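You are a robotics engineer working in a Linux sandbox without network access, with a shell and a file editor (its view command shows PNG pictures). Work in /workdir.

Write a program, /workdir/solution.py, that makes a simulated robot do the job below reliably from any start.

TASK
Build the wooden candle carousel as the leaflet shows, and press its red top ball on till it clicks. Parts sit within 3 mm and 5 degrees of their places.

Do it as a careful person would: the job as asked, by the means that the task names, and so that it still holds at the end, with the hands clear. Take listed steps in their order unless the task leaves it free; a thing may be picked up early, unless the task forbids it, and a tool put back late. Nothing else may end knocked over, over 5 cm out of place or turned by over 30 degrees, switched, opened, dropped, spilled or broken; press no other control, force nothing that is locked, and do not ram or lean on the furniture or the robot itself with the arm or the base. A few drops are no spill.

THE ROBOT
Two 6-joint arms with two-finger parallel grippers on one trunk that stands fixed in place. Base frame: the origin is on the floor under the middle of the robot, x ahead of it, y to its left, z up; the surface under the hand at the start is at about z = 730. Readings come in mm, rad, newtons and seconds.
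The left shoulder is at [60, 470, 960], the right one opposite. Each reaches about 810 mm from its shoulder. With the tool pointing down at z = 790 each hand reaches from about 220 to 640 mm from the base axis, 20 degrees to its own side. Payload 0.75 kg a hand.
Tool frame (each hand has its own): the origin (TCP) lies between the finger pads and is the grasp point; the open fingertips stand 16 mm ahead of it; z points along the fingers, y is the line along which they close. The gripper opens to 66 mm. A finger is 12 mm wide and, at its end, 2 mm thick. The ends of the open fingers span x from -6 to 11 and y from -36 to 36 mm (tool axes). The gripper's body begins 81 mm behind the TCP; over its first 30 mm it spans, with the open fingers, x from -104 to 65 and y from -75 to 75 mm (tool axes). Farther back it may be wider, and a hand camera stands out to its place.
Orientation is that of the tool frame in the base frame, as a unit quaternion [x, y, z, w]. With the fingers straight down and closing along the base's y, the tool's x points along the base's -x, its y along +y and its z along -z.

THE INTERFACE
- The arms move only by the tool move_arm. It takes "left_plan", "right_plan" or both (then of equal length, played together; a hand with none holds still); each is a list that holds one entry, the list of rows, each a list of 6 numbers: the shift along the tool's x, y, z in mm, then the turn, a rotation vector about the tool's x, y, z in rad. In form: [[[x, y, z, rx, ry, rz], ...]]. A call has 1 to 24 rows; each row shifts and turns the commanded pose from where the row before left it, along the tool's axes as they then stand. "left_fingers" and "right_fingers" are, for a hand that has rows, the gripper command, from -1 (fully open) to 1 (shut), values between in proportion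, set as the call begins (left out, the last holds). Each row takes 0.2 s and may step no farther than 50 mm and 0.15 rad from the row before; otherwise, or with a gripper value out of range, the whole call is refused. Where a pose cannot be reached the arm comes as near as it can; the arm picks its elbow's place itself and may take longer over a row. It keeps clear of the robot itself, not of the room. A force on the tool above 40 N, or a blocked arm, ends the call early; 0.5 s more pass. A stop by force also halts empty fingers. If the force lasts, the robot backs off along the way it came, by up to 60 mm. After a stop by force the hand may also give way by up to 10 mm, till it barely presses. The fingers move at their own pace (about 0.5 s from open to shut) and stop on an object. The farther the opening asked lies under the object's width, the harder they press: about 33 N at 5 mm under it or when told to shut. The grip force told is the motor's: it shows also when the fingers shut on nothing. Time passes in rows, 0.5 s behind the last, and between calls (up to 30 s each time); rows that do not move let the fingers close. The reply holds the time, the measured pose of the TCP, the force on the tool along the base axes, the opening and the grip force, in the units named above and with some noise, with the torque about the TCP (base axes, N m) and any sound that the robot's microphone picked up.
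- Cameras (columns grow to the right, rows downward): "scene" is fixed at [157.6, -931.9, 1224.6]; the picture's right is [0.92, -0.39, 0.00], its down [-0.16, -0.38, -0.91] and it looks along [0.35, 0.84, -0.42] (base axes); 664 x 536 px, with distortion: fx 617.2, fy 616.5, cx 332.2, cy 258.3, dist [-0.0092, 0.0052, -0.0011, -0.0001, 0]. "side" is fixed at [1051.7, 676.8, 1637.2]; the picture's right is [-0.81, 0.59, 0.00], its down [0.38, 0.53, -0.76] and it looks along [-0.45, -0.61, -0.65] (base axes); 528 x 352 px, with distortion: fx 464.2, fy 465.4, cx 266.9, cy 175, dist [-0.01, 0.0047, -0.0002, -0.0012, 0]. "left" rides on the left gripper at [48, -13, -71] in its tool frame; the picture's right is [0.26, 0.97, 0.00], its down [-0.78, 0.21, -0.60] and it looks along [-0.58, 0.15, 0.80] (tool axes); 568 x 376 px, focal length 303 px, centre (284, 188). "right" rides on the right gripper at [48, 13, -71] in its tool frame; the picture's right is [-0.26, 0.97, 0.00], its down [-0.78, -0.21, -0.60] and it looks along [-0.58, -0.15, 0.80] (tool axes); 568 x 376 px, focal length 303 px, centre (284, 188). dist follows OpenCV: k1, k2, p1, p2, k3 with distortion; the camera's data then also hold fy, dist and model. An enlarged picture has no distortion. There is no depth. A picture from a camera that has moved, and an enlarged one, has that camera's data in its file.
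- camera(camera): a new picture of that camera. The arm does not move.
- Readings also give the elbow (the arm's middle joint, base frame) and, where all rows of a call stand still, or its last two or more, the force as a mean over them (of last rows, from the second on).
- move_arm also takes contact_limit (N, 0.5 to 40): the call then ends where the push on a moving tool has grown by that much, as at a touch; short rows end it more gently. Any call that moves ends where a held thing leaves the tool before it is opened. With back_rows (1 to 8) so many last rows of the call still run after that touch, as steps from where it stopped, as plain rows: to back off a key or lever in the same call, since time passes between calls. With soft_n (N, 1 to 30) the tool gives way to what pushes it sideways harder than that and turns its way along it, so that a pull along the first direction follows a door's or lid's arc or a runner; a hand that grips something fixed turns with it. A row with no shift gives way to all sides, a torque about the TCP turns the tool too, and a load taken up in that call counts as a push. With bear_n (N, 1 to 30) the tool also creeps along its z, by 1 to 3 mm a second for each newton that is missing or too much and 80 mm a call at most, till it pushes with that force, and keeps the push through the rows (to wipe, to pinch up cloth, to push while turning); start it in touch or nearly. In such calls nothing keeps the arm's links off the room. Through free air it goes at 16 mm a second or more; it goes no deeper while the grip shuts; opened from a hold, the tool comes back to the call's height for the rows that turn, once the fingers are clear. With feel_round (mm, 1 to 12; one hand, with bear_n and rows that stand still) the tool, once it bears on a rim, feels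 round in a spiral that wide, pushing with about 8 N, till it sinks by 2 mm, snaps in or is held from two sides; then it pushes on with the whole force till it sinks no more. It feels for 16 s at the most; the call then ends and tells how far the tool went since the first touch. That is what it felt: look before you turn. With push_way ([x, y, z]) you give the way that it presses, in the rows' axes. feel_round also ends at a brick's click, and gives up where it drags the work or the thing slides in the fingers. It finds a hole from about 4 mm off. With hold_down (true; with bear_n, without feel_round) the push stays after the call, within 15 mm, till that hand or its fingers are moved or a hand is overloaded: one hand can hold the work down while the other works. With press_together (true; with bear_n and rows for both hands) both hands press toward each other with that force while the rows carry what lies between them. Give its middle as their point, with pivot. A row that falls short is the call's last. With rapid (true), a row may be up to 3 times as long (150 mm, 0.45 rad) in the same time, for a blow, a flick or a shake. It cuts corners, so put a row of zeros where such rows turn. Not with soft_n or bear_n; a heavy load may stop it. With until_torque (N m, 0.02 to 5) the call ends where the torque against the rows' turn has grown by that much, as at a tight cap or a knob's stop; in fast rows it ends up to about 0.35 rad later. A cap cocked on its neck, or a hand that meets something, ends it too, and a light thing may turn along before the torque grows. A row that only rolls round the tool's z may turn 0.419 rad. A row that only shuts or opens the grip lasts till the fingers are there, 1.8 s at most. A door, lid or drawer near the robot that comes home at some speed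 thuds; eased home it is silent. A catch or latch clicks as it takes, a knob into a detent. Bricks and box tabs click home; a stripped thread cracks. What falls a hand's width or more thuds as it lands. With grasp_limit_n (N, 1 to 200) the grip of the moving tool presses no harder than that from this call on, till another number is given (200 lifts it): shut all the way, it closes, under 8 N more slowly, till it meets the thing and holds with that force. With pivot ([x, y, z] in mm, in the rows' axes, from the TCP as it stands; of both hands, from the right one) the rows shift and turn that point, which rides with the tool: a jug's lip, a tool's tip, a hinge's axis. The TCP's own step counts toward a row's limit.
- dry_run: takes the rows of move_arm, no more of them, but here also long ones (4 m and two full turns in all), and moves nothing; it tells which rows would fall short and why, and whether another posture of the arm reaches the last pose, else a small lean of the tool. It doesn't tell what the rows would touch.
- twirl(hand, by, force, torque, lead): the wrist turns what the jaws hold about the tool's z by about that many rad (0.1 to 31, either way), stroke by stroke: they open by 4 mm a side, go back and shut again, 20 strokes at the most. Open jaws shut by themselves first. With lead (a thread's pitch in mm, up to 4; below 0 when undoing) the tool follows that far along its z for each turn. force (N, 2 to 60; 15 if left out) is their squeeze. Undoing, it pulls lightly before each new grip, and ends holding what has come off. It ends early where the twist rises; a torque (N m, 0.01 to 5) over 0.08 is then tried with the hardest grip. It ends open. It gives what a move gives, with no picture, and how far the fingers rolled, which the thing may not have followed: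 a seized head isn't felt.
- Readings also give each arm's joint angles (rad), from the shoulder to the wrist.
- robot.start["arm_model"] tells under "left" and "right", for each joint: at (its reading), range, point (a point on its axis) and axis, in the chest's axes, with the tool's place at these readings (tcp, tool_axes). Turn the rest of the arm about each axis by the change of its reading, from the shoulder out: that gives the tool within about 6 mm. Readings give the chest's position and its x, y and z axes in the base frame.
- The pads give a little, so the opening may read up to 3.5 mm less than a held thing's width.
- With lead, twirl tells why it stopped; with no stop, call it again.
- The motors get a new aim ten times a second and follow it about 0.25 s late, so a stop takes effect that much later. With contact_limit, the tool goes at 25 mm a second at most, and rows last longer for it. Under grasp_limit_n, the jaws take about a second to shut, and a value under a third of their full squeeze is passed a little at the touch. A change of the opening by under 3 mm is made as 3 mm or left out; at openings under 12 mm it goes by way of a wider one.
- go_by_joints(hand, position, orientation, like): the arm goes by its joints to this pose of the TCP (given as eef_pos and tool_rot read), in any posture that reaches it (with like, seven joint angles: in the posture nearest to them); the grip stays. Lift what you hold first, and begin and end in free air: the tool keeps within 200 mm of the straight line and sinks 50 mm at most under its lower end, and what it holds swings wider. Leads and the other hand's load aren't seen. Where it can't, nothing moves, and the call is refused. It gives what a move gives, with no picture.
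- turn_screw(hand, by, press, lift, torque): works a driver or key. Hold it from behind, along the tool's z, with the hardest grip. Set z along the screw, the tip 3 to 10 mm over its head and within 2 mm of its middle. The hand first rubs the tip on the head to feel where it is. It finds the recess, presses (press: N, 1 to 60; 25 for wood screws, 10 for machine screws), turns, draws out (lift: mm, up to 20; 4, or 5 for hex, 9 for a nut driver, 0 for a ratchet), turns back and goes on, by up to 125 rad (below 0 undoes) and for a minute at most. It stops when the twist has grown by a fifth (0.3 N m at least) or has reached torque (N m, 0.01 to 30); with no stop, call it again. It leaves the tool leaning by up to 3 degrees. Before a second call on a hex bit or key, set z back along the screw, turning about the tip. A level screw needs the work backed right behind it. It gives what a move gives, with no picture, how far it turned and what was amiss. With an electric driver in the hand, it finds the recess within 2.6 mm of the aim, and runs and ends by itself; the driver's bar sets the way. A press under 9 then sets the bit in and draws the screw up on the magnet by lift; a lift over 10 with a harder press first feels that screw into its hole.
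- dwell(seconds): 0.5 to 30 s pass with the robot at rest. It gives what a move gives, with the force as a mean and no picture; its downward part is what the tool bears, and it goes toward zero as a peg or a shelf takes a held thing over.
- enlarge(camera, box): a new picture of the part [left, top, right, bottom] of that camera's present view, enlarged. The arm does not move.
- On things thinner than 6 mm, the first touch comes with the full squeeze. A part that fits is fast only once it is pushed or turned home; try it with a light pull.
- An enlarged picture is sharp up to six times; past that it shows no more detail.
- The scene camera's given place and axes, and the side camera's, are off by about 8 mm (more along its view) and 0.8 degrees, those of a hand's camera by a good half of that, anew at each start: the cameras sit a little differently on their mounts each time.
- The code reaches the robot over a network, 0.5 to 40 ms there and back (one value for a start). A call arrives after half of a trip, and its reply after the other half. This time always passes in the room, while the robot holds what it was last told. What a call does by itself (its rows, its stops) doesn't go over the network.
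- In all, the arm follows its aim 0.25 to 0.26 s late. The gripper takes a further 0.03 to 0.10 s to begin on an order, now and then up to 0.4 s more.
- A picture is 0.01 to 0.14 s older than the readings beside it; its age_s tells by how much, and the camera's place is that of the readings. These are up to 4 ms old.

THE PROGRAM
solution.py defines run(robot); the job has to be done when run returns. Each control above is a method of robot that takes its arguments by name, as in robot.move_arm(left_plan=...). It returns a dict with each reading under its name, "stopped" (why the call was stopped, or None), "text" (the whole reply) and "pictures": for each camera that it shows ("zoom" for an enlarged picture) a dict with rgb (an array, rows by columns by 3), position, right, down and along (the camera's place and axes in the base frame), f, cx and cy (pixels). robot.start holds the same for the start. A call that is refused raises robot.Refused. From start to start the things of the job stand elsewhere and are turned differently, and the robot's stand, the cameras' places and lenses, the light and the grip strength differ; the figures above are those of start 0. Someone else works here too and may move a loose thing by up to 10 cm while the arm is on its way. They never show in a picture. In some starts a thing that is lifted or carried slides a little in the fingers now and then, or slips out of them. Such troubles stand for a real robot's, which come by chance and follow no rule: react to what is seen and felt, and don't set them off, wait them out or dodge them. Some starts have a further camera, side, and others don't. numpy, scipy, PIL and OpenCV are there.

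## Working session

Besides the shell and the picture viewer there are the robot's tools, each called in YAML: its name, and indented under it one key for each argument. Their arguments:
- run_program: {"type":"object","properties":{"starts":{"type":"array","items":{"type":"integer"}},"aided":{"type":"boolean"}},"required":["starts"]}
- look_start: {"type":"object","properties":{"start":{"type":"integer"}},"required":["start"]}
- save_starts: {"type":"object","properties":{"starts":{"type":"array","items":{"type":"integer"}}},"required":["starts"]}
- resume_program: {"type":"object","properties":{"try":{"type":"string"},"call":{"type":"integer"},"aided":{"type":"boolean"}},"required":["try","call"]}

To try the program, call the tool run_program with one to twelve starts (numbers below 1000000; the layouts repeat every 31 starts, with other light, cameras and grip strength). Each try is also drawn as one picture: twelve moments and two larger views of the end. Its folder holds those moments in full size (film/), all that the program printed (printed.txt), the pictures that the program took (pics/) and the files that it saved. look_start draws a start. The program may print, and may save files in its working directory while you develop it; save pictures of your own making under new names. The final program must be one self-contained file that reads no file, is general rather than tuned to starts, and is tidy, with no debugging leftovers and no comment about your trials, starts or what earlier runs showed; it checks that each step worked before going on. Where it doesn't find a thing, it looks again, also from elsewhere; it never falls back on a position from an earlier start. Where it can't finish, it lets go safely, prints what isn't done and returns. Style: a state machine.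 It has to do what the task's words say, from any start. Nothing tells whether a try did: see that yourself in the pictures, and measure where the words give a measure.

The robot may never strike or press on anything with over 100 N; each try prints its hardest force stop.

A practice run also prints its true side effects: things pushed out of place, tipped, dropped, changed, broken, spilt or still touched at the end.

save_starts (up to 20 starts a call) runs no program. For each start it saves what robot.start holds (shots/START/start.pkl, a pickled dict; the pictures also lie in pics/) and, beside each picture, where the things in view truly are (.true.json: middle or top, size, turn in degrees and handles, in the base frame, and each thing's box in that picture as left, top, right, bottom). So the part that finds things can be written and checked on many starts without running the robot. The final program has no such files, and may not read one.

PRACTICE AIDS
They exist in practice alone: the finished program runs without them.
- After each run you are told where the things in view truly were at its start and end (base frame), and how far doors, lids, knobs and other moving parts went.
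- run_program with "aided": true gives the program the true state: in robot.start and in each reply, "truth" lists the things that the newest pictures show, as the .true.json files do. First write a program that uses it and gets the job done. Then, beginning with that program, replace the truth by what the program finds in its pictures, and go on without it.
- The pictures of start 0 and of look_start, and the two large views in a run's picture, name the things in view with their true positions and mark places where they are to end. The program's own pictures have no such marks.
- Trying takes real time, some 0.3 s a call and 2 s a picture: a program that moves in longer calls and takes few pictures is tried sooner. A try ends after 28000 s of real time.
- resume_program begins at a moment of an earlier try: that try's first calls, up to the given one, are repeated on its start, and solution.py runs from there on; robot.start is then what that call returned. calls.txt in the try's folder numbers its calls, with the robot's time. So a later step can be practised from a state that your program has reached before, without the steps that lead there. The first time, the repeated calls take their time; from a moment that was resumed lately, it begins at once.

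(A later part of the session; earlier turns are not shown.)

```bash
cd /workdir && sed -n 1401,1860p solution.py
```

```text
        Tells whether they are seen to have stayed."""
        views, bodies = [self.shoot(camera, body.middle, 260) for camera in self.fixed], self.bodies()
        group, before = [body, *riders], body.T
        best = (agreement(views, group, bodies)[0] + 0.05, before)
        for angle in np.array([0, -25, 25, -50, 50]) * DEG:
            if best[0] < enough:
                Prior(body, 0, 0, riders=riders).put(before @ spin(angle))
                for shift, tilt in ((55, 0.12), (6, 0.05)):
                    prior = Prior(body, shift * FLAT, tilt * UPRIGHT, riders=riders)
                    hunt(views, group, prior, bodies, 4000)
                refine(views, group, [prior], bodies)
                share, length = agreement(views, group, bodies)
                best = max(best, (share * (share > FOUND and length > 300), body.T), key=first)
        Prior(body, 0, 0, riders=riders).put(best[1])
        return best[0] > FOUND and abs(apply(body.T, body.shape.skin) - apply(before, body.shape.skin)).max() < 2

    def follow_base(self):
        return self.follow(self.base, self.riders(self.base), SURE)

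    def fixed_survey(self):
        """Views of the whole table from the fixed cameras."""
        return [self.shoot(camera, apply(self.base.T, [20, y, 40]), 210) for camera in self.fixed for y in (-260, 0, 260)]

    def place_furniture(self, views):
        bodies = self.bodies()
        for body in self.furniture.values():
            hunt(views, [body], Prior(body, 9 * FLAT, 0.025 * UPRIGHT), bodies)
        self.adjust(views)

    def adjust(self, views):
        """Fits the cameras of the views, the furniture and the loose parts together."""
        bodies = self.bodies()
        priors = [Prior(camera, 3, 0.006, self.base.p) for camera in dict.fromkeys(view.camera for view in views)]
        priors += [Prior(body, 4, 0.015) if name == "leaflet" else Prior(body, 4 * FLAT, 0.015 * UPRIGHT)
                   for name, body in self.furniture.items()]
        refine(views, bodies, priors + [Prior(part, 1.5, 0.03) for part in self.parts], bodies, (6, 3, 3))

    def overlook(self, arm, target):
        """Takes a hand high over a place, in a new posture, and returns its views from there."""
        q, eyes, cost = self.viewpoints(arm, target, [300, 380], [50, 65, 80])
        cost += (eyes[:, 2] < 1020) * 10 + 0.1 * abs(q - arm.q).max(1)
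        for earlier in arm.outlooks:
            cost += 1.5 * np.exp(-np.sum(((q - earlier) / [0.5, 1, 1, 0.7, 1, 1.5]) ** 2, 1))
        space = Space(self, arm)
        for k in np.argsort(cost)[:200]:
            if arm.points(q[k], OPEN)[:, 2].min() > 945 and space.clearance(q[k], OPEN) > 15:
                self.travel(arm, q[k], OPEN)
                break
        self.keep_still()
        arm.outlooks.append(arm.q)
        prior, bodies = arm.camera(), self.bodies()
        views = [self.shoot(prior.body), self.shoot(prior.body, target, 140)]
        hunt(views[:1], bodies, prior, bodies, 4000)
        refine(views, bodies, [prior], bodies, (8, 5, 3, 3))
        if agreement(views[:1], bodies, bodies)[0] < 0.4:
            return []
        arm.sighted(prior)
        return views


# ---------------------------------------------------------------- finding the parts

def stood(x, y, z, angle=0.0):
    return pose((x, y, z), axis_turn(2, angle))


# The holders on the trays, the larger of two like-coloured kinds first.
HOLDERS = {
    "turntable": ("stand tray", [stood(90, -75, 9, 60 * DEG)]),
    "post": ("stand tray", [stood(-45, y, 9.4) for y in (80, 0, -80)]),
    "frame": ("stand tray", [stood(62, 52, 16)]),
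    "vane": ("rack tray", [stood(x, 105, 24.6, -90 * DEG) for x in range(-115, 116, 46)]),
    "tree": ("rack tray", [stood(45, -100, 8), stood(45, -45, 8), stood(105, -72, 8)]),
    "hub": ("rack tray", [stood(-95, -72, 8, 30 * DEG)]),
    "candle": ("stand tray", [stood(-110, y, 8) for y in (80, 0, -80)]),
    "ball": ("rack tray", [stood(-20, -72, 8)]),
}
# A part's telling paint, the spots that show it, the turns that repeat its shape, and where down is as it may lie.
LOOKS = {
    "turntable": (WHITE, [(0, 0, 16)], 3, [(0, 0, -1), (0.4, 0, -1), (1, 0, 0.22)]),
    "post": (PALE, [(0, 0, 72)], 0, [(1, 0, 0), (1, 0, -0.35)]),
    "frame": (PALE, [(0, 0, 6)], 3, [(0, 0, -1), (0, 0, 1)]),
    "vane": (PALE, [(68, 0, 5), (15, 0, 5)], 1, [(0, -0.2, 1), (0.15, 0.45, -0.9), (0.1, 0, -1), (0, 0.9, -0.4), (0, -1, 0.3)]),
    "tree": (GREEN, [(0, 0, 28)], 0, [(0, 0, -1), (1, 0, -0.6), (1, 0, 0.1)]),
    "hub": (RED, [(0, 0, 11)], 6, [(0, 0, -1), (0, 0, 1)]),
    "candle": (RED, [(0, 0, 33)], 0, [(0, 0, -1), (1, 0, 0)]),
    "ball": (RED, [(0, 0, 21)], 0, [(0, 0, -1), (1, 0, -0.2), (1, 0, 0.5), (0.5, 0, 1)]),
}


def lying(room, kind, point):
    """For each way in which a part may lie, its poses with one of its spots at a point, or as near over it as can be."""
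    _, spots, repeats, downs = LOOKS[kind]
    poses = []
    for spot, down in product(spots, downs):
        level = repeats != 1 and down[0] == 0
        headings = np.arange(0, 360 / (repeats or 360) if level else 360, 20) * DEG
        lowest = room.floor(point[None])[0] + ((SHAPES[kind].skin - spot) @ unit(down)).max()
        at = np.r_[point[:2], max(lowest, point[2] - 5)]
        poses.append(pose(at, axis_turn(2, headings) @ swing(unit(down), -Z)) @ pose(-np.array(spot)))
    return poses


def right_way_up(views, part, others):
    """A vane looks the same either way up but for its peg: turns it over if the pictures show the peg on the other side."""
    if part.name == "vane" and not part.place:
        ways = []
        for part.T in (part.T, part.T @ nudged(np.eye(4), np.r_[0, 0, 0, np.pi * X], 4.75 * Z)):
            share, length = agreement(views, [part], others)
            ways.append(((share - GONE) * length, part.T))
        part.T = max(ways, key=first)[1]


class Search:
    """Looks in a set of views for the parts whose places are not known."""

    def __init__(self, room, views):
        self.room, self.views = room, views

    def missing(self):
        return [kind for kind, (_, holders) in HOLDERS.items()
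                for _ in range(len(holders) - sum(part.name == kind for part in self.room.parts))]

    def check(self, kind, T):
        """Adds a missing part to the room if it is seen in this pose."""
        if kind in self.missing():
            _, fit, part = self.try_poses(kind, [[T]], T[:3, 3], 1.5, 0.02)
            if fit > FOUND:
                self.room.parts.append(part)

    def check_holders(self):
        for kind, (tray, holders) in HOLDERS.items():
            for holder in holders:
                self.check(kind, self.room.furniture[tray].T @ holder)

    def review(self):
        """Follows the known parts that have stirred, and forgets those that are gone, or loose and in doubt."""
        room = self.room
        for rotor in room.built("turntable") + room.built("hub"):
            prior = room.leeway(rotor, 0.03, 0.4)
            views = self.best_views(rotor, room.bodies())
            if agreement(views, prior.group, room.bodies())[0] < SURE:
                hunt(views, prior.group, prior, room.bodies())
        room.adjust(self.views)
        gone = []
        for part in room.parts:
            near = self.near(part)
            views = self.best_views(part, near)
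            right_way_up(views, part, near)
            if part.place and not room.sits(part, part.place):
                fits = [(agreement(views, [part], near)[0] - 0.05, part.T)]
                part.T = room.seated(part)
                refine(views, [part], [Prior(part, 0.5, 0.03, part.p)], near, (4, 3))
                part.T = max(fits + [(agreement(views, [part], near)[0], part.T)], key=first)[1]
            share, length = agreement(views, [part], near)
            if length > 150 and share < SURE and self.settle(part, views, near, 3, 0.1)[0] < (FOUND if part.place else SURE):
                gone.append(part)
        room.parts = [part for part in room.parts if part not in gone]
        room.take_stock()

    def run(self, enough):
        """Adds what it finds to the room, and returns the kinds that are still missing. A stray part must agree well enough."""
        self.check_holders()
        for place in self.room.open_places():
            if self.room.built(place.host):
                self.check(place.kind, self.room.seat(place))
                self.room.take_stock()
        for kind in self.missing():
            found = []
            for spot in self.spots(kind):
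                worth, fit, part = self.try_poses(kind, lying(self.room, kind, spot), spot, [6, 6, 4], 0.14)
                skin = apply(part.T, part.shape.skin)
                sunk = np.mean(skin[:, 2] < self.room.floor(skin) - 3)      # a little of it may hang over the table's edge
                if fit > enough and sunk < 0.05 + max(fit - SURE, 0):
                    found.append((worth, part))
                    if fit > SURE + 0.08:
                        break
            if found:
                self.room.parts.append(max(found, key=first)[1])
        return self.missing()

    def near(self, part):
        return [body for body in self.room.bodies() if np.linalg.norm(body.middle - part.middle) < body.shape.radius + 200]

    def spots(self, kind):
        """The likeliest points over the table at which the views show a kind's paint and no known thing."""
        paint = LOOKS[kind][0]
        axes = np.arange(160, 860, 4.0), np.arange(-680, 560, 4.0), TABLE + np.arange(6, 60, 8.0)
        points = np.column_stack(grid(*axes))
        shown, seen = np.zeros((2, len(self.views), len(points)), np.float32)
        for k, view in enumerate(self.views):
            row, col, seen[k] = view.cell(*view.project(points))
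            painted = view.paint(paint) * (view.stands_out(self.room.base.p) if paint == PALE else 1)
            shown[k] = painted[row, col] * seen[k]
        some = np.flatnonzero(shown.sum(0) > np.maximum(0.25 * seen.sum(0), 1.2))
        shown, seen = shown[:, some], seen[:, some] > 0
        for body in self.room.bodies():
            back = inv(body.T)
            local = apply(back, points[some])
            alike = (WOOD if paint == PALE else paint) in body.shape.edges[:, 14]
            for k, view in enumerate(self.views):
                eye, ray = apply(back, view.camera.p), local[seen[k]]
                seen[k, seen[k]] = ~body.shape.hides(eye, ray + alike * 300 * unit(ray - eye), 1.5)
        score = np.zeros(len(points))
        score[some] = ((shown * seen).sum(0) / (seen.sum(0) + 1.5)) ** 3
        score = cv2.GaussianBlur(score.reshape([len(axis) for axis in axes]), (0, 0), 2.0).ravel()
        chosen = []
        while score.max() > 0.004 and len(chosen) < 7:
            chosen.append(points[np.argmax(score)])
            score[np.linalg.norm((points - chosen[-1])[:, :2], axis=1) < 25] = 0
        return chosen

    def try_poses(self, kind, ways, about, shift, tilt):
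        """Fits a new part from the poses of each way of lying, and returns the best: its worth, agreement and body."""
        room, part = self.room, Body(kind, SHAPES[kind], ways[0][0])
        near = self.near(part)
        views, fits = self.best_views(part, near), []
        for poses in ways:
            ranked = []
            for part.T in poses:
                ranked.append((hunt(views[:4], [part], Prior(part, shift, tilt, about), near, 240), part.T))
            for _, part.T in sorted(ranked, key=first, reverse=True)[:2]:
                fit, length = self.settle(part, views, near, np.multiply(shift, 0.5), tilt)
                fits.append(((fit - 0.35) * length, fit * min(length / 150, 1), part.T))
        worth, fit, part.T = max(fits, key=first)
        clash = any(body.shape.inside(apply(inv(body.T) @ part.T, part.shape.skin), 0.3).any(1).mean() > 0.3
                    for body in near if body in room.parts)
        return worth, fit * (not clash), part

    def best_views(self, part, near):
        """The sharpest view of a part from each camera that sees it, the best first."""
        best = {}
        for view in self.views:
            if view.covers(part):
                worth = Contour(view, part, near).span.sum()
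                if worth > best.get(view.camera, (None, 30))[1]:
                    best[view.camera] = view, worth
        return [view for view, _ in sorted(best.values(), key=lambda entry: -entry[1])][:6]

    @staticmethod
    def settle(part, views, near, shift, tilt):
        """Fits a part closely, also in its other turns about its axis, and tells how well it agrees."""
        repeats = LOOKS[part.name][2]
        hunt(views, [part], Prior(part, shift, tilt * 0.7), near, 600)
        refine(views, [part], [Prior(part, shift, tilt)], near, (5, 3))
        right_way_up(views, part, near)
        if repeats > 1:
            start, fits = part.T, []
            for angle in np.arange(0, 360 / repeats, 8) * DEG:
                part.T = start @ spin(angle)
                fits.append((agreement(views, [part], near)[0], angle))
            part.T = start @ spin(max(fits)[1])
            refine(views, [part], [Prior(part, 1, 0.05)], near, (5, 3))
        return agreement(views, [part], near)


# ---------------------------------------------------------------- what goes where, and how it is held

class Place:
    """Where a part belongs: its pose on the thing that bears it, and the heights over it at which it threads in."""

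    def __init__(self, kind, host, T, *gates):
        self.kind, self.host, self.T, self.gates, self.depth = kind, host, T, gates, gates[0]


PLACES = ([Place("turntable", "base", stood(0, 0, 17.8, 60 * DEG), 10.2)]
          + [Place("tree", "turntable", pose(polar(PEG_RING, a, 17.8)), 7.2) for a in THIRDS]
          + [Place("post", "base", pose(polar(SOCKET_RING, a, 18.45)), 9.6) for a in THIRDS]
          + [Place("frame", "base", stood(0, 0, 152.9), 45.4, 18.7, 9.6)]
          + [Place("candle", "base", pose(polar(CUP_RING, a + np.pi, 16.25)), 12.75) for a in THIRDS]
          + [Place("hub", "turntable", stood(0, 0, 153.8, -30 * DEG), 26.7)]
          + [Place("vane", "hub", spin(a) @ stood(SLOT_RING, 0, 18), 11.4) for a in SIXTHS]
          + [Place("ball", "hub", stood(0, 0, 19.4), 7.3)])
HOVER, STAND_OFF, LIFT = 16.0, 42.0, 30.0      # over a place, short of a grasp, and out of a holder
PLAY = 12.0                                    # how much wider than a part the fingers open
HANDOVER_COST, TURNING_COST, DETOUR_COST = 5.0, 2.0, 25.0
# Ways to take a part, each with its cost, the fingers' play, and the degrees by which they lean to one side.
MAKESHIFTS = [(0, PLAY, 0), (1.5, 7, 0)] + [(cost, play, side * lean) for side in (-1, 1) for cost, play, lean in
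                                            [(2, PLAY, 1.3), (15, PLAY, 2.8), (2, 11, 14), (3.5, 8, 20), (5, 9, 27)]]
ORIENTATIONS = Rotation.random(500, random_state=0).as_matrix()


class Grasps:
    """The ways to hold a kind of part: poses of the tool in its frame, apart from the turns that repeat its shape."""

    def __init__(self, kind, spots, tilts, reaches, sides=24, slant=0):
        """Each spot is (x, z, roll about x, width, cost); the tips go past it by one of the reaches.

        A round part is tried from so many sides. Fingers that tilt less than the slant hold it less well,
        and a rolled grasp serves only to pick a fallen part up."""
        shape, repeats = SHAPES[kind], LOOKS[kind][2] or sides
        self.turns = spin(np.arange(repeats) * 2 * np.pi / repeats)
        round_spot = spots[0][0] == 0
        k, tilt, reach, offset, flip = grid(range(len(spots)), np.multiply(tilts, DEG), reaches,
                                            np.arange(0, 360 / repeats, 15 if round_spot else 360) * DEG, [0] if round_spot else [0, np.pi])
        x, z, roll, self.width, cost = np.array(spots, float)[k].T
        self.pad = np.column_stack([PAD_X + 0 * x, 0 * x, TIP - reach])
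        aim = axis_turn(0, roll * DEG) @ axis_turn(1, np.pi + tilt)
        self.T = spin(offset) @ pose(np.c_[x, 0 * x, z], aim) @ spin(flip) @ pose(-self.pad)
        self.cost = cost + 0.25 * tilt ** 2 + 0.2 * (max(reaches) - reach) + 1.5 * (abs(tilt) < slant * DEG)
        skin = cKDTree(shape.skin)
        for i, T in enumerate(self.T):
            for back, extra in ((0, 3), (10, PLAY), (20, PLAY), (35, PLAY)):
                points = apply(T, hand_points(self.width[i] + extra) - back * Z)
                if (skin.query(points)[0] - HAND_SPHERES[:, 3]).min() < 0.3:
                    self.cost[i] = np.inf
            local = apply(inv(T), shape.skin)          # what stands out beside the gripped faces must not come between the fingers
            wider = local[abs(local[:, 1]) > self.width[i] / 2 + 0.35]
            if (cdist(wider, hand_points(self.width[i])) - HAND_SPHERES[:, 3]).min(initial=np.inf) < 1.2:
                self.cost[i] = np.inf
        keep = np.isfinite(self.cost)
        self.T, self.width, self.pad, self.cost = self.T[keep], self.width[keep], self.pad[keep], self.cost[keep]
        self.fitting_cost = np.where(roll[keep] == 0, self.cost, np.inf)


TILTS, ALL_ROUND = np.arange(-105, 106, 15), np.arange(-180, 180, 15)
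GRASPS = {
    "turntable": Grasps("turntable", [(0, 135, 0, 10, 0), (0, 90, 0, 10, 0.2)], TILTS, [8]),
    "tree": Grasps("tree", [(0, 23.5, 0, 20.2, 0), (0, 34.5, 0, 18, 1.0)], TILTS, [6]),
    "post": Grasps("post", [(0, 126, 0, 14.1, 0), (0, 72, 0, 14.3, 0.3)], TILTS, [8, 4]),
    "frame": Grasps("frame", [(27, 5, 0, 15.8, 0), (37, 5, 0, 15.8, 0.4)], ALL_ROUND, [5, 1.5]),
    "candle": Grasps("candle", [(0, 50, 0, 13.9, 0), (0, 57, 0, 13.9, 0.2), (0, 32, 0, 13.9, 0.5)], np.arange(-90, 91, 7.5), [8, 4], 72),
    "hub": Grasps("hub", [(0, 10, 0, 54, 0)], ALL_ROUND, [6, 3], slant=25),
    "vane": Grasps("vane", [(25, 4.7, 0, 12.2, 0), (20, 4.7, 0, 12.2, 0), (14, 4.7, 0, 12.2, 0), (5, 4.7, 0, 12.2, 0.7),
                            (3, 6.2, 0, 12.2, 4), (20, 4.7, 90, 9.4, 4)], np.r_[ALL_ROUND, 37.5, -37.5], [4.7, 1]),
    "ball": Grasps("ball", [(0, 21.4, 0, 21.8, 0), (0, 6, 0, 14.1, 2)], np.arange(-135, 136, 15), [6, 3]),
}


def crowding(gap):
    """The cost of working with so little room (mm)."""
    with np.errstate(divide="ignore"):
        return np.where(gap > 1.2, 4 / gap + 14 / gap ** 2, np.inf)


def work_cost(space, tools, widths, rise, play=PLAY):
    """The cost of working at each pose of the tool, from which it also backs off and rises."""
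    arm, shape = space.arm, tools.shape[:-2]
    tools, widths = tools.reshape(-1, 4, 4), np.broadcast_to(widths, shape).ravel()
    ways = [tools @ pose(-back * Z) for back in (0, 15, STAND_OFF)] + [shifted(tools, share * rise * Z) for share in (0.4, 1)]
    q = arm.solve(np.array(ways))
    cost = arm.strain(q).max(0)
    cost[~(abs(q - q[0]).max((0, 2)) < 0.8)] = np.inf
    gap = np.full(len(cost), np.inf)
    for width in np.unique(widths):
        for postures, slack in zip(q, (0, 0.5, 3, 0, 1)):
            some = np.isfinite(cost) & (widths == width) & (gap > 1.2)
            if some.any():
                gap[some] = np.minimum(gap[some], space.clearance(postures[some], min(width + play, OPEN)) - slack)
    return (cost + crowding(gap)).reshape(shape)


def hemmed_in(space, tools):
    """Whether a hand that has backed off from each of these poses can get away neither upward nor backward."""
    off = tools @ pose(-STAND_OFF * Z)
    q = space.arm.solve(np.array([[shifted(off, far * Z), off @ pose(-far * Z)] for far in (35, 70)]))
    return space.clearance(np.nan_to_num(q), 30).min(0).max(0) < 10


def best_stroke(room, rotor, angle):
    """How to turn a rotor by as much of an angle as one stroke can: the angle, and the hold on it or on what it bears."""
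    handles = room.built("vane") or [rotor] if rotor.name == "hub" else room.built("ball") * room.clicked + [rotor]
    shares = np.linspace(0, 1, int(abs(angle) / (22 * DEG)) + 2)[1:]
    best = (np.inf, 0, None)
    for arm in room.arms:
        fixed = Space(room, arm, [rotor, *room.riders(rotor)], False)
        for part in handles:
            grasps = GRASPS[part.name]
            tools = part.T @ grasps.turns @ grasps.T[:, None]
            costs = work_cost(Space(room, arm, [part], False), tools, grasps.width[:, None], 0) + grasps.cost[:, None]
            i, k = np.unravel_index(np.argsort(costs, None)[:min(150, np.isfinite(costs).sum())], costs.shape)
            cost, before = costs[i, k], arm.solve(tools[i, k])
            for share in shares if len(i) else ():
                turned = nudged(tools[i, k], np.r_[0, 0, 0, angle * share * Z], rotor.p)
                q = arm.solve(turned)
                cost = np.where(abs(q - before).max(1) < 0.9, np.maximum(cost, work_cost(fixed, turned, grasps.width[i], 0)), np.inf)
                before, n = q, np.argmin(cost)
                best = min(best, (cost[n] + 8 * (1 - share), angle * share, Hold(arm, part, i[n], k[n])), key=first)
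    return best[1:]


PARTED, SADDLE = 7.0, np.array([-16.6, 0, 4.7])     # fingers so far apart ride on a ball whose middle lies there


def best_press(room, ball):
    """The hand, and its pose, in which the lower edges of the parted fingers ride on the ball."""
    tilt, azimuth = grid(np.array([62, 68, 74]) * DEG, np.arange(36) * 10 * DEG)
    middle, best = apply(ball.T, 21.4 * Z), (np.inf, None, None)
    tools = pose(middle, axis_turn(2, azimuth) @ axis_turn(1, np.pi + tilt)) @ pose(-SADDLE)
    for arm in room.arms:
        costs = work_cost(Space(room, arm, [ball], False), tools, PARTED, 25, 0) + 3 * abs(tilt - 68 * DEG)
        for k in np.flatnonzero(np.isfinite(costs)):
            q = arm.solve(tools[k])
            lean = arm.lean(q, -31 * Z, middle)
            best = min(best, (costs[k] + arm.strain(q + lean) + 15 * np.linalg.norm(lean), arm, tools[k]), key=first)
    if best[1] is None:
        raise Setback("no way to press the ball")
    return best[1:]


def tumbling(room, kind, point):
    """Poses of a part that is turned any way, with its middle over a point and its lowest spot on the floor."""
    shape = SHAPES[kind]
    lowest = ((shape.skin - shape.middle) @ ORIENTATIONS[:, 2].T).min(0)
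    return [pose(np.r_[point[:2], room.floor(point[None])] - np.outer(lowest, Z), ORIENTATIONS) @ pose(-shape.middle)]


def best_lay(room, hold):
    """The pose of the tool at which a held part is best let go, just over a free spot well within a tray.

    A part that cannot be laid as it would lie is set down in any other way."""
    part, turns, space = hold.part, GRASPS[hold.part.name].turns, Space(room, hold.arm, mind_other_arm=False)
    inside = np.column_stack(grid(np.arange(-110, 111, 20), np.arange(-90, 91, 20), [0]))
    spots = np.vstack([apply(room.furniture[tray].T, inside) for tray in TRAYS])
    for ways in (lying, tumbling):
        poses = np.vstack([shifted(way, fall * Z) for spot in spots for way in ways(room, part.name, spot) for fall in (1.5, 5)])
        poses = np.random.default_rng(0).permutation(poses)[:min(6000, 100000 // len(turns))]
        points = apply(poses, part.shape.skin[::6])
        gap = np.minimum(space.cloud.query(points, distance_upper_bound=40)[0].min(1), 40)
        heights = points[..., 2] - TABLE - TRAY_TOP
        overhang = (room.floor(points.reshape(-1, 3), -15) != TABLE + TRAY_TOP).reshape(heights.shape).mean(1)
        awkward = 30 / gap + 2 * (1 - poses[:, 2, 2]) + heights.mean(1) / 12 + heights.min(1) / 8 + 8 * overhang
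        awkward += np.linalg.norm(points.mean(1) - room.base.p, axis=1) / 300
        free = gap > 5
        tools, awkward = (poses[free, None] @ turns @ hold.T).reshape(-1, 4, 4), np.repeat(awkward[free], len(turns))
        guess = hold.arm.strain(hold.arm.solve(tools)) + awkward
        order = np.argsort(guess)[:np.isfinite(guess).sum()]
        for k in range(0, len(order), 2000):
            some = order[k:k + 2000]
            cost = work_cost(space, tools[some], hold.width, LIFT) + awkward[some]
            if np.isfinite(cost).any():
                return tools[some[np.argmin(cost)]]
    raise Setback(f"no room to lay the {part.name} down")


class Hold:
    """One hand's grasp on a part."""

    def __init__(self, arm, part, i, k, skew=np.eye(4), play=PLAY):
        grasps = GRASPS[part.name]
        self.arm, self.part, self.index = arm, part, i
        self.T, self.width, self.pad = skew @ grasps.turns[k] @ grasps.T[i], grasps.width[i], grasps.pad[i]
        self.opened = min(self.width + play, OPEN)

    @property
    def tool(self):
        return self.part.T @ self.T


class Planner:
    """Chooses hands, grasps and places for one kind of part, as the room stands."""

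    def __init__(self, room, kind, may_turn=False):
        self.room, self.kind, self.grasps = room, kind, GRASPS[kind]
        self.places = [place for place in room.open_places() if place.kind == kind]
        self.spaces = {arm: Space(room, arm, [a.held for a in room.arms], False) for arm in room.arms}
        self.offers = {}
        host, angles = room.built(self.places[0].host)[0], np.zeros(1)
        if may_turn and kind in ("tree", "vane"):
```

```bash
cd /workdir && sed -n 1861,2230p solution.py
```

```text
            angles = np.arange(-180, 180, ROTORS[host.name] / DEG / 2).round() * DEG
        costs = {arm: [] for arm in room.arms}
        for angle in angles:
            room.spin(host, angle)
            extra = angle and TURNING_COST * (0.7 + abs(angle) / 3 + abs(wrap(angle / ROTORS[host.name], 1)))
            for arm in room.arms:
                costs[arm].append(self.seat_costs(arm, self.grasps.T, self.grasps.width).min(2) + extra)
            room.spin(host, -angle)
        which = list(range(len(self.places)))
        if host is room.base:                          # the hardest place goes first, while its neighbours are still out of the way
            which = [np.argmax(np.min(list(costs.values()), (0, 1, 2)))]
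        self.places, costs = [self.places[k] for k in which], {arm: np.array(costs[arm])[..., which].min(2) for arm in room.arms}
        # For each hand and grasp: the cost of building the part in, and the rotor's turn that this needs.
        self.final = {arm: np.min(costs[arm], 0) + self.grasps.fitting_cost for arm in room.arms}
        self.angle = {arm: np.take(angles, np.argmin(costs[arm], 0)) for arm in room.arms}

    def seat_costs(self, arm, grasps, widths):
        """For each grasp, place and turn, the cost of building the part in."""
        seats = np.array([self.room.upright_seat(place) for place in self.places])
        space = Space(self.room, arm, [a.held for a in self.room.arms], False)
        tools = seats[:, None] @ self.grasps.turns @ grasps[:, None, None]
        return work_cost(space, tools, widths[:, None, None], self.places[0].depth + HOVER)

    def best_seat(self, arm):
        """For the part in this hand: the cost, the place, and the part's turn in it."""
        costs = self.seat_costs(arm, inv(arm.grip)[None], np.array([arm.hold.width]))[0]
        j, k = np.unravel_index(np.argmin(costs), costs.shape)
        return costs[j, k], self.places[j], self.grasps.turns[k]

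    def picks(self, arm, part, spurned):
        """For each grasp, the cost of taking a part by it, and the hold. Where room is short, the fingers
        open less, and come at a vane from one side as far as its rack allows."""
        grasps, space, best = self.grasps, Space(self.room, arm, [part], False), {}
        most = 3 if self.room.racked(part) else 30 * (self.kind == "vane")
        for extra, play, lean in sorted(MAKESHIFTS):
            if abs(lean) > most or sum(cost < 3 + extra for cost, _ in best.values()) >= 12:
                continue
            skew = nudged(np.eye(4), np.r_[0, 0, 0, lean * DEG * X], 4.7 * Z)
            tools = part.T @ skew @ grasps.turns @ grasps.T[:, None]
            costs = extra + work_cost(Space(self.room, arm, [], False) if lean else space, tools, grasps.width[:, None], LIFT, play)
            for tool in spurned:
                costs += 3 * (abs(tools - tool) * [1, 1, 1, 0.04] < 0.3).all((-1, -2))
            some = np.flatnonzero(np.isfinite(costs).any(1))
            turns = costs[some].argmin(1)
            for i, k, cost in zip(some, turns, costs[some, turns] + 4 * hemmed_in(space, tools[some, turns])):
                if cost < best.get(i, (np.inf,))[0]:
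                    best[i] = cost, Hold(arm, part, i, k, skew, play)
        return best.values()

    def best_pick(self, parts, spurned=()):
        """The cheapest way to get one of the parts to a place: its cost, the first hold, and the rotor's turn."""
        best, starts, detour = (np.inf, None, 0), {}, DETOUR_COST + np.min(list(self.final.values()))
        for part in parts:
            for arm in self.room.arms:
                for cost, hold in self.picks(arm, part, spurned):
                    i = hold.index
                    best = min(best, (cost + self.final[arm][i], hold, self.angle[arm][i]), (cost + detour, hold, 0), key=first)
                    starts[arm, i] = min(starts.get((arm, i), (np.inf,)), (cost + self.grasps.cost[i], hold), key=first)
        cost, hold, _, onward = self.best_handover(starts.values(), best[0])
        return best if hold is None else (cost, hold, self.angle[onward.arm][onward.index])

    def best_handover(self, starts, limit):
        """The cheapest way under a limit from one of the holds, each with its cost, by way of the other hand.

        Returns the cost, the first hold, the posture in which it offers the part, and the second hold."""
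        best, tries = (limit, None, None, None), 0
        pairs = [(cost + HANDOVER_COST + final, hold, j) for cost, hold in starts
                 for j, final in enumerate(self.final[self.room.other(hold.arm)]) if final < np.inf]
        for cost, hold, j in sorted(pairs, key=first):
            if cost + 2.5 > best[0] or tries > (10 if best[1] else 80):
                break
            poses = inv(hold.T) @ self.grasps.turns @ self.grasps.T[j]
            gaps = self.hand_gaps(hold.width + 6, poses, min(self.grasps.width[j] + PLAY, OPEN))
            ks = [k for k in np.argsort(-gaps)[:8] if gaps[k] > 2.5]
            if ks and cost + 1 + crowding(gaps.max()) < best[0]:
                tries += 1
                extra, q, n = self.meeting(hold, poses[ks], crowding(gaps[ks]))
                best = min(best, (cost + extra, hold, q, Hold(self.room.other(hold.arm), hold.part, j, ks[n])), key=first)
        return best

    @staticmethod
    def hand_gaps(width, poses, other_width):
        """The least gap between a hand and another at each pose in its frame, also as either one backs off."""
        gaps, own = np.full(len(poses), np.inf), hand_points(width)
        for own_back, back in ((0, 0), (0, 15), (0, STAND_OFF), (15, 0), (STAND_OFF, 0)):
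            for k in np.flatnonzero(gaps > 1.2):
                apart = cdist(apply(poses[k], hand_points(other_width) - back * Z), own - own_back * Z)
                gaps[k] = min(gaps[k], (apart - HAND_SPHERES[:, 3] - HAND_SPHERES[:, 3:4]).min() - (own_back + back) / 12)
        return gaps

    def meeting(self, hold, takes, extra):
        """The cost of the best posture in which to offer a part, that posture, and which of the taker's poses suits it."""
        giver, taker = hold.arm, self.room.other(hold.arm)
        if giver not in self.offers:
            spots = self.room.base.p + np.column_stack(grid([-140, -70], [-130, 0, 130], [110, 180, 290]))
            offers = (pose(spots[:, None], ORIENTATIONS) @ pose(-TIP * Z)).reshape(-1, 4, 4)
            cost = work_cost(self.spaces[giver], offers, 20, 0) + (offers[:, 2, 3] - TABLE) / 250
            self.offers[giver] = offers[cost < 3.5], cost[cost < 3.5]
        offers, cost = self.offers[giver]
        tools = offers[:, None] @ takes
        cost = cost[:, None] + extra
        guess = cost + taker.strain(taker.solve(tools))
        m, n = np.unravel_index(np.argsort(guess, None)[:min(80, np.isfinite(guess).sum())], guess.shape)
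        if not len(m):
            return np.inf, None, 0
        q, limbs = giver.solve(offers[m]), slice(len(HAND_SPHERES) - 14, None)
        apart = np.linalg.norm(giver.points(q, 30)[:, limbs, None] - taker.points(taker.solve(tools[m, n]), 30)[:, None, limbs], axis=-1)
        gap = np.minimum((apart - RADII[limbs, None] - RADII[limbs]).min((1, 2)),
                         self.spaces[giver].clearance(q, 30, apply(inv(hold.T), hold.part.shape.skin[::6])))
        total = cost[m, n] + work_cost(self.spaces[taker], tools[m, n], 20, 0) + crowding((gap - 8) / 2)
        k = np.argmin(total)
        return total[k], q[k], n[k]


# ---------------------------------------------------------------- looking closely

SWINGS = [(0, 0.25), (0.4, 0), (0, 0.5), (0.9, 0), (1.5, 0)]       # of a held part: between the pads, and about its own x


class Look:
    """Pictures of a part and a spot by it from the fixed cameras and some hands, and what they tell."""

    def __init__(self, room, arms, part, spot):
        room.keep_still()
        self.room, self.part, self.bodies = room, part, room.bodies()
        self.others = [body for body in self.bodies if body is not part and all(body is not arm.held for arm in room.arms)]
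        radius = part.shape.radius + np.linalg.norm(part.middle - spot) / 3 + 25
        self.views, self.cameras = room.fixed_views((2 * part.middle + spot) / 3, radius, apply(part.T, part.shape.skin[::5]), [part])
        self.wide, self.hands = list(self.views), {arm: arm.camera() for arm in arms}
        for arm in sorted(arms, key=lambda arm: arm.held is not part):
            prior = self.hands[arm]
            wide = room.shoot(prior.body)
            locate(wide, self.others + [part] * (arm.held is not part), prior, self.bodies, np.any(arm.touch_up != np.eye(4)))
            if arm.held is part:
                part.T = prior.body.T @ inv(arm.mount) @ arm.grip
            self.views += [wide] + [room.shoot(prior.body, spot, 45)] * bool(room.framed(prior.body, spot))
            self.wide.append(wide)
            self.cameras.append(prior)

    def fit(self, *priors):
        """Fits the part within the first of its priors that serves, and all else with it; tells whether it is there."""
        room, part, best = self.room, self.part, (-1, None, None)
        rotors = [rotor for rotor in room.built("turntable") + room.built("hub") if rotor is not part]
        for rotor in rotors:
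            rocked, before = room.leeway(rotor, 0.06, 0.15, part), rotor.T
            share, length = agreement(self.views, rocked.group, self.bodies)
            if share < 0.8:
                hunt(self.wide, rocked.group, rocked, self.bodies, 1600)
                refine(self.views, rocked.group, [rocked], self.bodies, (10, 5))
                if (agreement(self.views, rocked.group, self.bodies)[0] - share) * length < 40:
                    rocked.put(before)
        for prior in priors:
            hunt(self.wide, prior.group, prior, self.bodies, 1600)
            refine(self.views, prior.group, [prior], self.bodies, (10, 5))
            share = agreement(self.views, prior.group, self.bodies)[0]
            best = max(best, (share - 0.05 * (prior is not priors[0]), part.T, prior), key=first)
            if best[0] > SURE:
                break
        prior = best[2]
        prior.put(best[1])
        work = [Prior(room.base, FLAT, 0.015 * UPRIGHT, riders=[rider for rider in room.fast_on(room.base) if rider is not part])]
        work += [room.leeway(rotor, 0.01, 0.06, part) for rotor in rotors]
        for tray in map(room.furniture.get, TRAYS):
            work.append(Prior(tray, 0.5 * FLAT, 0.003 * UPRIGHT, riders=[rider for rider in room.lying_on(tray) if rider is not part]))
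        refine(self.views, self.others + [part], self.cameras + work + [prior], self.bodies, (8, 4, 3))
        if agreement(self.views, prior.group, self.bodies)[0] < FOUND:
            return False
        if self.belied([room.base]) and not room.follow_base():
            raise Setback("the base is no longer where it was")
        for arm, camera in self.hands.items():
            own = [view for view in self.wide if view.camera is camera.body]
            if agreement(own, self.others + [part], self.bodies)[0] > FOUND:
                arm.sighted(camera)
            if arm.held is part:
                arm.hold.T = inv(part.T) @ arm.tool
        return True

    def fit_held(self, arm):
        """Finds the part where it now lies between the fingers, also if it has slid or swung there."""
        part, before = self.part, self.part.T
        tool = before @ arm.hold.T
        pad, axes = apply(tool, arm.hold.pad), tool[:3, :3]
        priors = [Prior(part, [2, 1.5, 2], [0.025, 0.06, 0.025], pad, axes)]
        for swung, rolled in [(0, 0)] + [(side * a, side * b) for a, b in SWINGS for side in (-1, 1)]:
            part.T = nudged(before, np.r_[0, 0, 0, swung * axes[:, 1] + rolled * before[:3, 0]], pad)
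            priors.append(Prior(part, [7, 2, 7], [0.06, 0.2, 0.06], pad, axes))
        part.T = before
        if not self.fit(*priors):
            raise Setback(f"the {part.name} is not in the {arm.hand} hand as it should be")

    def right_way_up(self, arm):
        right_way_up(self.views, self.part, self.bodies)
        arm.hold.T = inv(self.part.T) @ arm.tool

    def raised(self, tray, spot):
        """Whether a tray has been drawn up from the table at a spot. If it has only slid, that is noted."""
        before, group = tray.T, [tray] + self.room.lying_on(tray)
        flat = agreement(self.wide, group, self.bodies)[0]
        if flat > 0.78:
            return False
        prior = Prior(tray, [2, 2, 1], [0.035, 0.035, 0.01], tray.p + 130 * unit((tray.p - spot) * FLAT), riders=group[1:])
        hunt(self.wide, group, prior, self.bodies, 2400)
        refine(self.wide, group, [prior], self.bodies, (10, 5))
        step = step_between(before, tray.T, spot) * (agreement(self.wide, group, self.bodies)[0] > flat + 0.08)
        prior.put(nudged(before, step * [1, 1, 0, 0, 0, 1], spot))
        return step[2] > 3.5

    def belied(self, bodies):
        """Those of the bodies that the pictures should show well, and that none of them does."""
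        gone = []
        for body in bodies:
            shares, lengths = np.array([agreement([view], [body], self.bodies) for view in self.wide]).T
            if lengths.sum() > body.shape.radius * 2 + 100 and shares @ lengths < GONE * lengths.sum():
                gone += [body] * bool(np.all(shares[lengths > 100] < SURE))
        return gone


def watch(room, arm, spot, points, tools):
    """Takes a hand to where its camera sees the points by a spot, clear of the other at work. Tells if it could."""
    worker = room.other(arm)
    busy = np.vstack([np.c_[worker.points(q, OPEN / 2), RADII] for q in worker.solve(np.array(tools))])
    q, eyes, cost = room.viewpoints(arm, spot + 8 * Z, [150, 200, 270], [10, 25, 40, 55])
    camera = Body(arm.hand, None, arm.tool @ arm.mount)
    if angle_between(spot - camera.p, camera.T[:3, :3] @ SIGHT) < 0.2:
        q, eyes, cost = np.vstack([q, arm.q]), np.vstack([eyes, camera.p]), np.r_[cost, -0.5]
    across = unit((eyes - spot)[:, :2]) @ unit(((tools[0] @ worker.mount)[:3, 3] - spot)[:2])
    cost += np.linalg.norm(eyes - spot, axis=1) / 200 + 0.6 * across ** 2 + 0.15 * abs(q - arm.q).max(1)
    order = np.argsort(cost)[:400]
    space = Space(room, arm)
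    space.spheres = busy[np.isfinite(busy).all(1)]
    order = order[space.clearance(q[order], arm.width) > 18]
    bodies = [body for body in room.bodies() if body is not worker.held]
    seen = {}
    for k in order:
        eye = tuple(eyes[k].round())
        if eye not in seen:
            seen[eye] = room.in_sight(eyes[k], points, busy[:len(RADII)], bodies)
        cost[k] += 4 * (1 - seen[eye])
    for k in order[np.argsort(cost[order])][:5]:
        try:
            if np.any(q[k] != arm.q):
                room.travel(arm, q[k], ways=WAYS[:1])
            return True
        except Blocked:
            continue
    return False


# ---------------------------------------------------------------- handling

def approach(room, hold):
    """Brings the open fingers round a part that lies, sits or is held out, steering by the cameras."""
    arm, part, other = hold.arm, hold.part, room.other(hold.arm)
    passed = other.held is part
    room.bodies()
    room.travel(arm, arm.solve(hold.tool @ pose(-STAND_OFF * Z)), hold.opened, alone=not passed)
    look = Look(room, [arm, other] if passed else [arm], part, apply(hold.tool, hold.pad))
    if passed:
        look.fit_held(other)
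    elif not look.fit(Prior(part, 1.5, 0.02), Prior(part, [5, 5, 2], 0.08)):
        raise Setback(f"the {part.name} is no longer where it was")
    pad = apply(hold.tool, hold.pad)
    arm.reach(hold.tool @ pose(-18 * Z), pad - 18 * hold.tool[:3, 2], 2.5)
    arm.reach(hold.tool, pad, 1.2)


def grasp(room, hold):
    approach(room, hold)
    hold.arm.fingers(0, 4)
    if not hold.width - 5 < hold.arm.width < hold.width + 2.5:
        let_go(room, hold)
        raise Setback(f"the {hold.arm.hand} hand missed the {hold.part.name}")


def let_go(room, hold):
    """Opens a hand and draws it back from a part."""
    arm = hold.arm
    room.bodies()
    arm.hold = None
    arm.fingers(hold.opened, 3)
    arm.glide(arm.tool @ pose(-STAND_OFF * Z), 8.0)


def lift(room, hold):
    """Raises a grasped part out of where it lay, and sees that it has come alone and how it hangs in the hand.

    A vane is rocked on the way out, as its peg binds in the rack when it is drawn the least bit askew."""
    arm, part, start = hold.arm, hold.part, hold.arm.tool
    arm.hold, part.place = hold, None
    spot, share, racked = part.p, np.linspace(0, 1, 25)[1:], room.racked(part)
    if racked:
        rocking = np.c_[1.8 * np.sin(8 * np.pi * share), 0.8 * np.minimum(2 * share, 1), 1.2 * np.sin(6 * np.pi * share)] * DEG
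        arm.follow(arm.solve(nudged(start, np.c_[np.outer(15 * share, Z), rocking @ part.T[:3, :3].T], spot - 5 * Z)), 0.9, False)
    else:
        arm.glide(shifted(start, 15 * Z), 4.0)
    look = Look(room, [arm], part, part.middle + 15 * Z)
    stuck, expected = racked and look.raised(room.furniture["rack tray"], spot), part.p
    if not stuck:
        look.fit_held(arm)
    if stuck or racked and part.p[2] < expected[2] - 5:
        arm.glide(start, 4.0, free=False)
        let_go(room, hold)
        raise Setback(f"the {part.name} sticks in its holder")
    look.right_way_up(arm)
    arm.glide(shifted(arm.tool, (LIFT - 15) * Z), 10.0)


def hand_over(room, hold, posture, onward):
    """Passes a part from one hand to the other."""
    room.travel(hold.arm, posture, alone=True)
    grasp(room, onward)
    onward.arm.hold = onward
    let_go(room, hold)
    look = Look(room, room.arms, hold.part, hold.part.middle)
    look.fit_held(onward.arm)
    look.right_way_up(onward.arm)


def lay_down(room, hold):
    """Lays a held part on a tray."""
    arm, part, tool = hold.arm, hold.part, best_lay(room, hold)
    lowest = apply(tool @ arm.grip, part.shape.skin)[:, 2].min()
    room.travel(arm, arm.solve(shifted(tool, LIFT * Z)), alone=True)
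    room.bodies()
    with suppress(Setback):
        Look(room, [arm], part, part.middle).fit(Prior(part, 2, 0.05))
    arm.glide(shifted(arm.tool, (lowest - apply(part.T, part.shape.skin)[:, 2].min()) * Z), 4.0, free=False)
    let_go(room, hold)


def turn_rotor(room, rotor, angle, hold):
    """Turns the turntable or the hub. A vane is only cradled, so that the hand cannot lift it from its slot."""
    arm, sweep = hold.arm, angle
    room.travel(room.other(arm), REST)
    if hold.part.name == "vane":
        approach(room, hold)
        arm.fingers(hold.width + 2.5, 3)
        sweep += np.sign(angle) * 1.25 / np.linalg.norm((apply(arm.tool, hold.pad) - rotor.p)[:2])
    else:
        grasp(room, hold)
    steps = np.outer(np.linspace(0, sweep, 25)[1:], np.r_[0, 0, 0, Z])
    arm.follow(arm.solve(nudged(arm.tool, steps, rotor.p)), 6.0)
    room.spin(rotor, angle)
    let_go(room, hold)
    if not Look(room, [arm], rotor, rotor.middle).fit(room.leeway(rotor, 0.03, 0.1), room.leeway(rotor, 0.03, 0.35)):
        raise Setback(f"the {rotor.name} is not turned as it should be")


def press_ball(room, ball):
    """Presses on the ball from above, ever harder, till it clicks."""
    arm, rest = best_press(room, ball)
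    room.travel(arm, arm.solve(shifted(rest @ pose(-25 * Z), 15 * Z)), PARTED, alone=True)
    before = ball.middle
    if not Look(room, [arm], ball, ball.middle).fit(Prior(ball, 1.5, 0.04)):
        raise Setback("the ball is no longer where it was")
    rest, top = shifted(rest, ball.middle - before), apply(ball.T, 31 * Z)
    arm.reach(shifted(rest, 8 * Z), top + 8 * Z, 2.0)
    arm.reach(shifted(rest, 2.5 * Z), top + 2.5 * Z, 1.0)
    for force in (3, 7, 11, 15, 19, 23, 27, 31):
        drift = apply(arm.tool @ inv(rest), top) - top
        if not room.clicked and np.linalg.norm(drift) < 6:
            with suppress(Stopped):
                arm.push(-force * Z, top, shifted(rest, drift[2] * Z))
    arm.glide(shifted(arm.tool, 25 * Z), 6.0)
    if not room.clicked:
        raise Setback("the ball does not click")


FEET = {"frame": polar(SOCKET_RING, THIRDS), "vane": np.array([[-5.0, 0, -11], [5, 0, -11]])}     # what has to find a hole
PUSHES = {"tree": [], "vane": [2, 4], "ball": [2, 4]}                                           # what it is given where it sticks (N)
```

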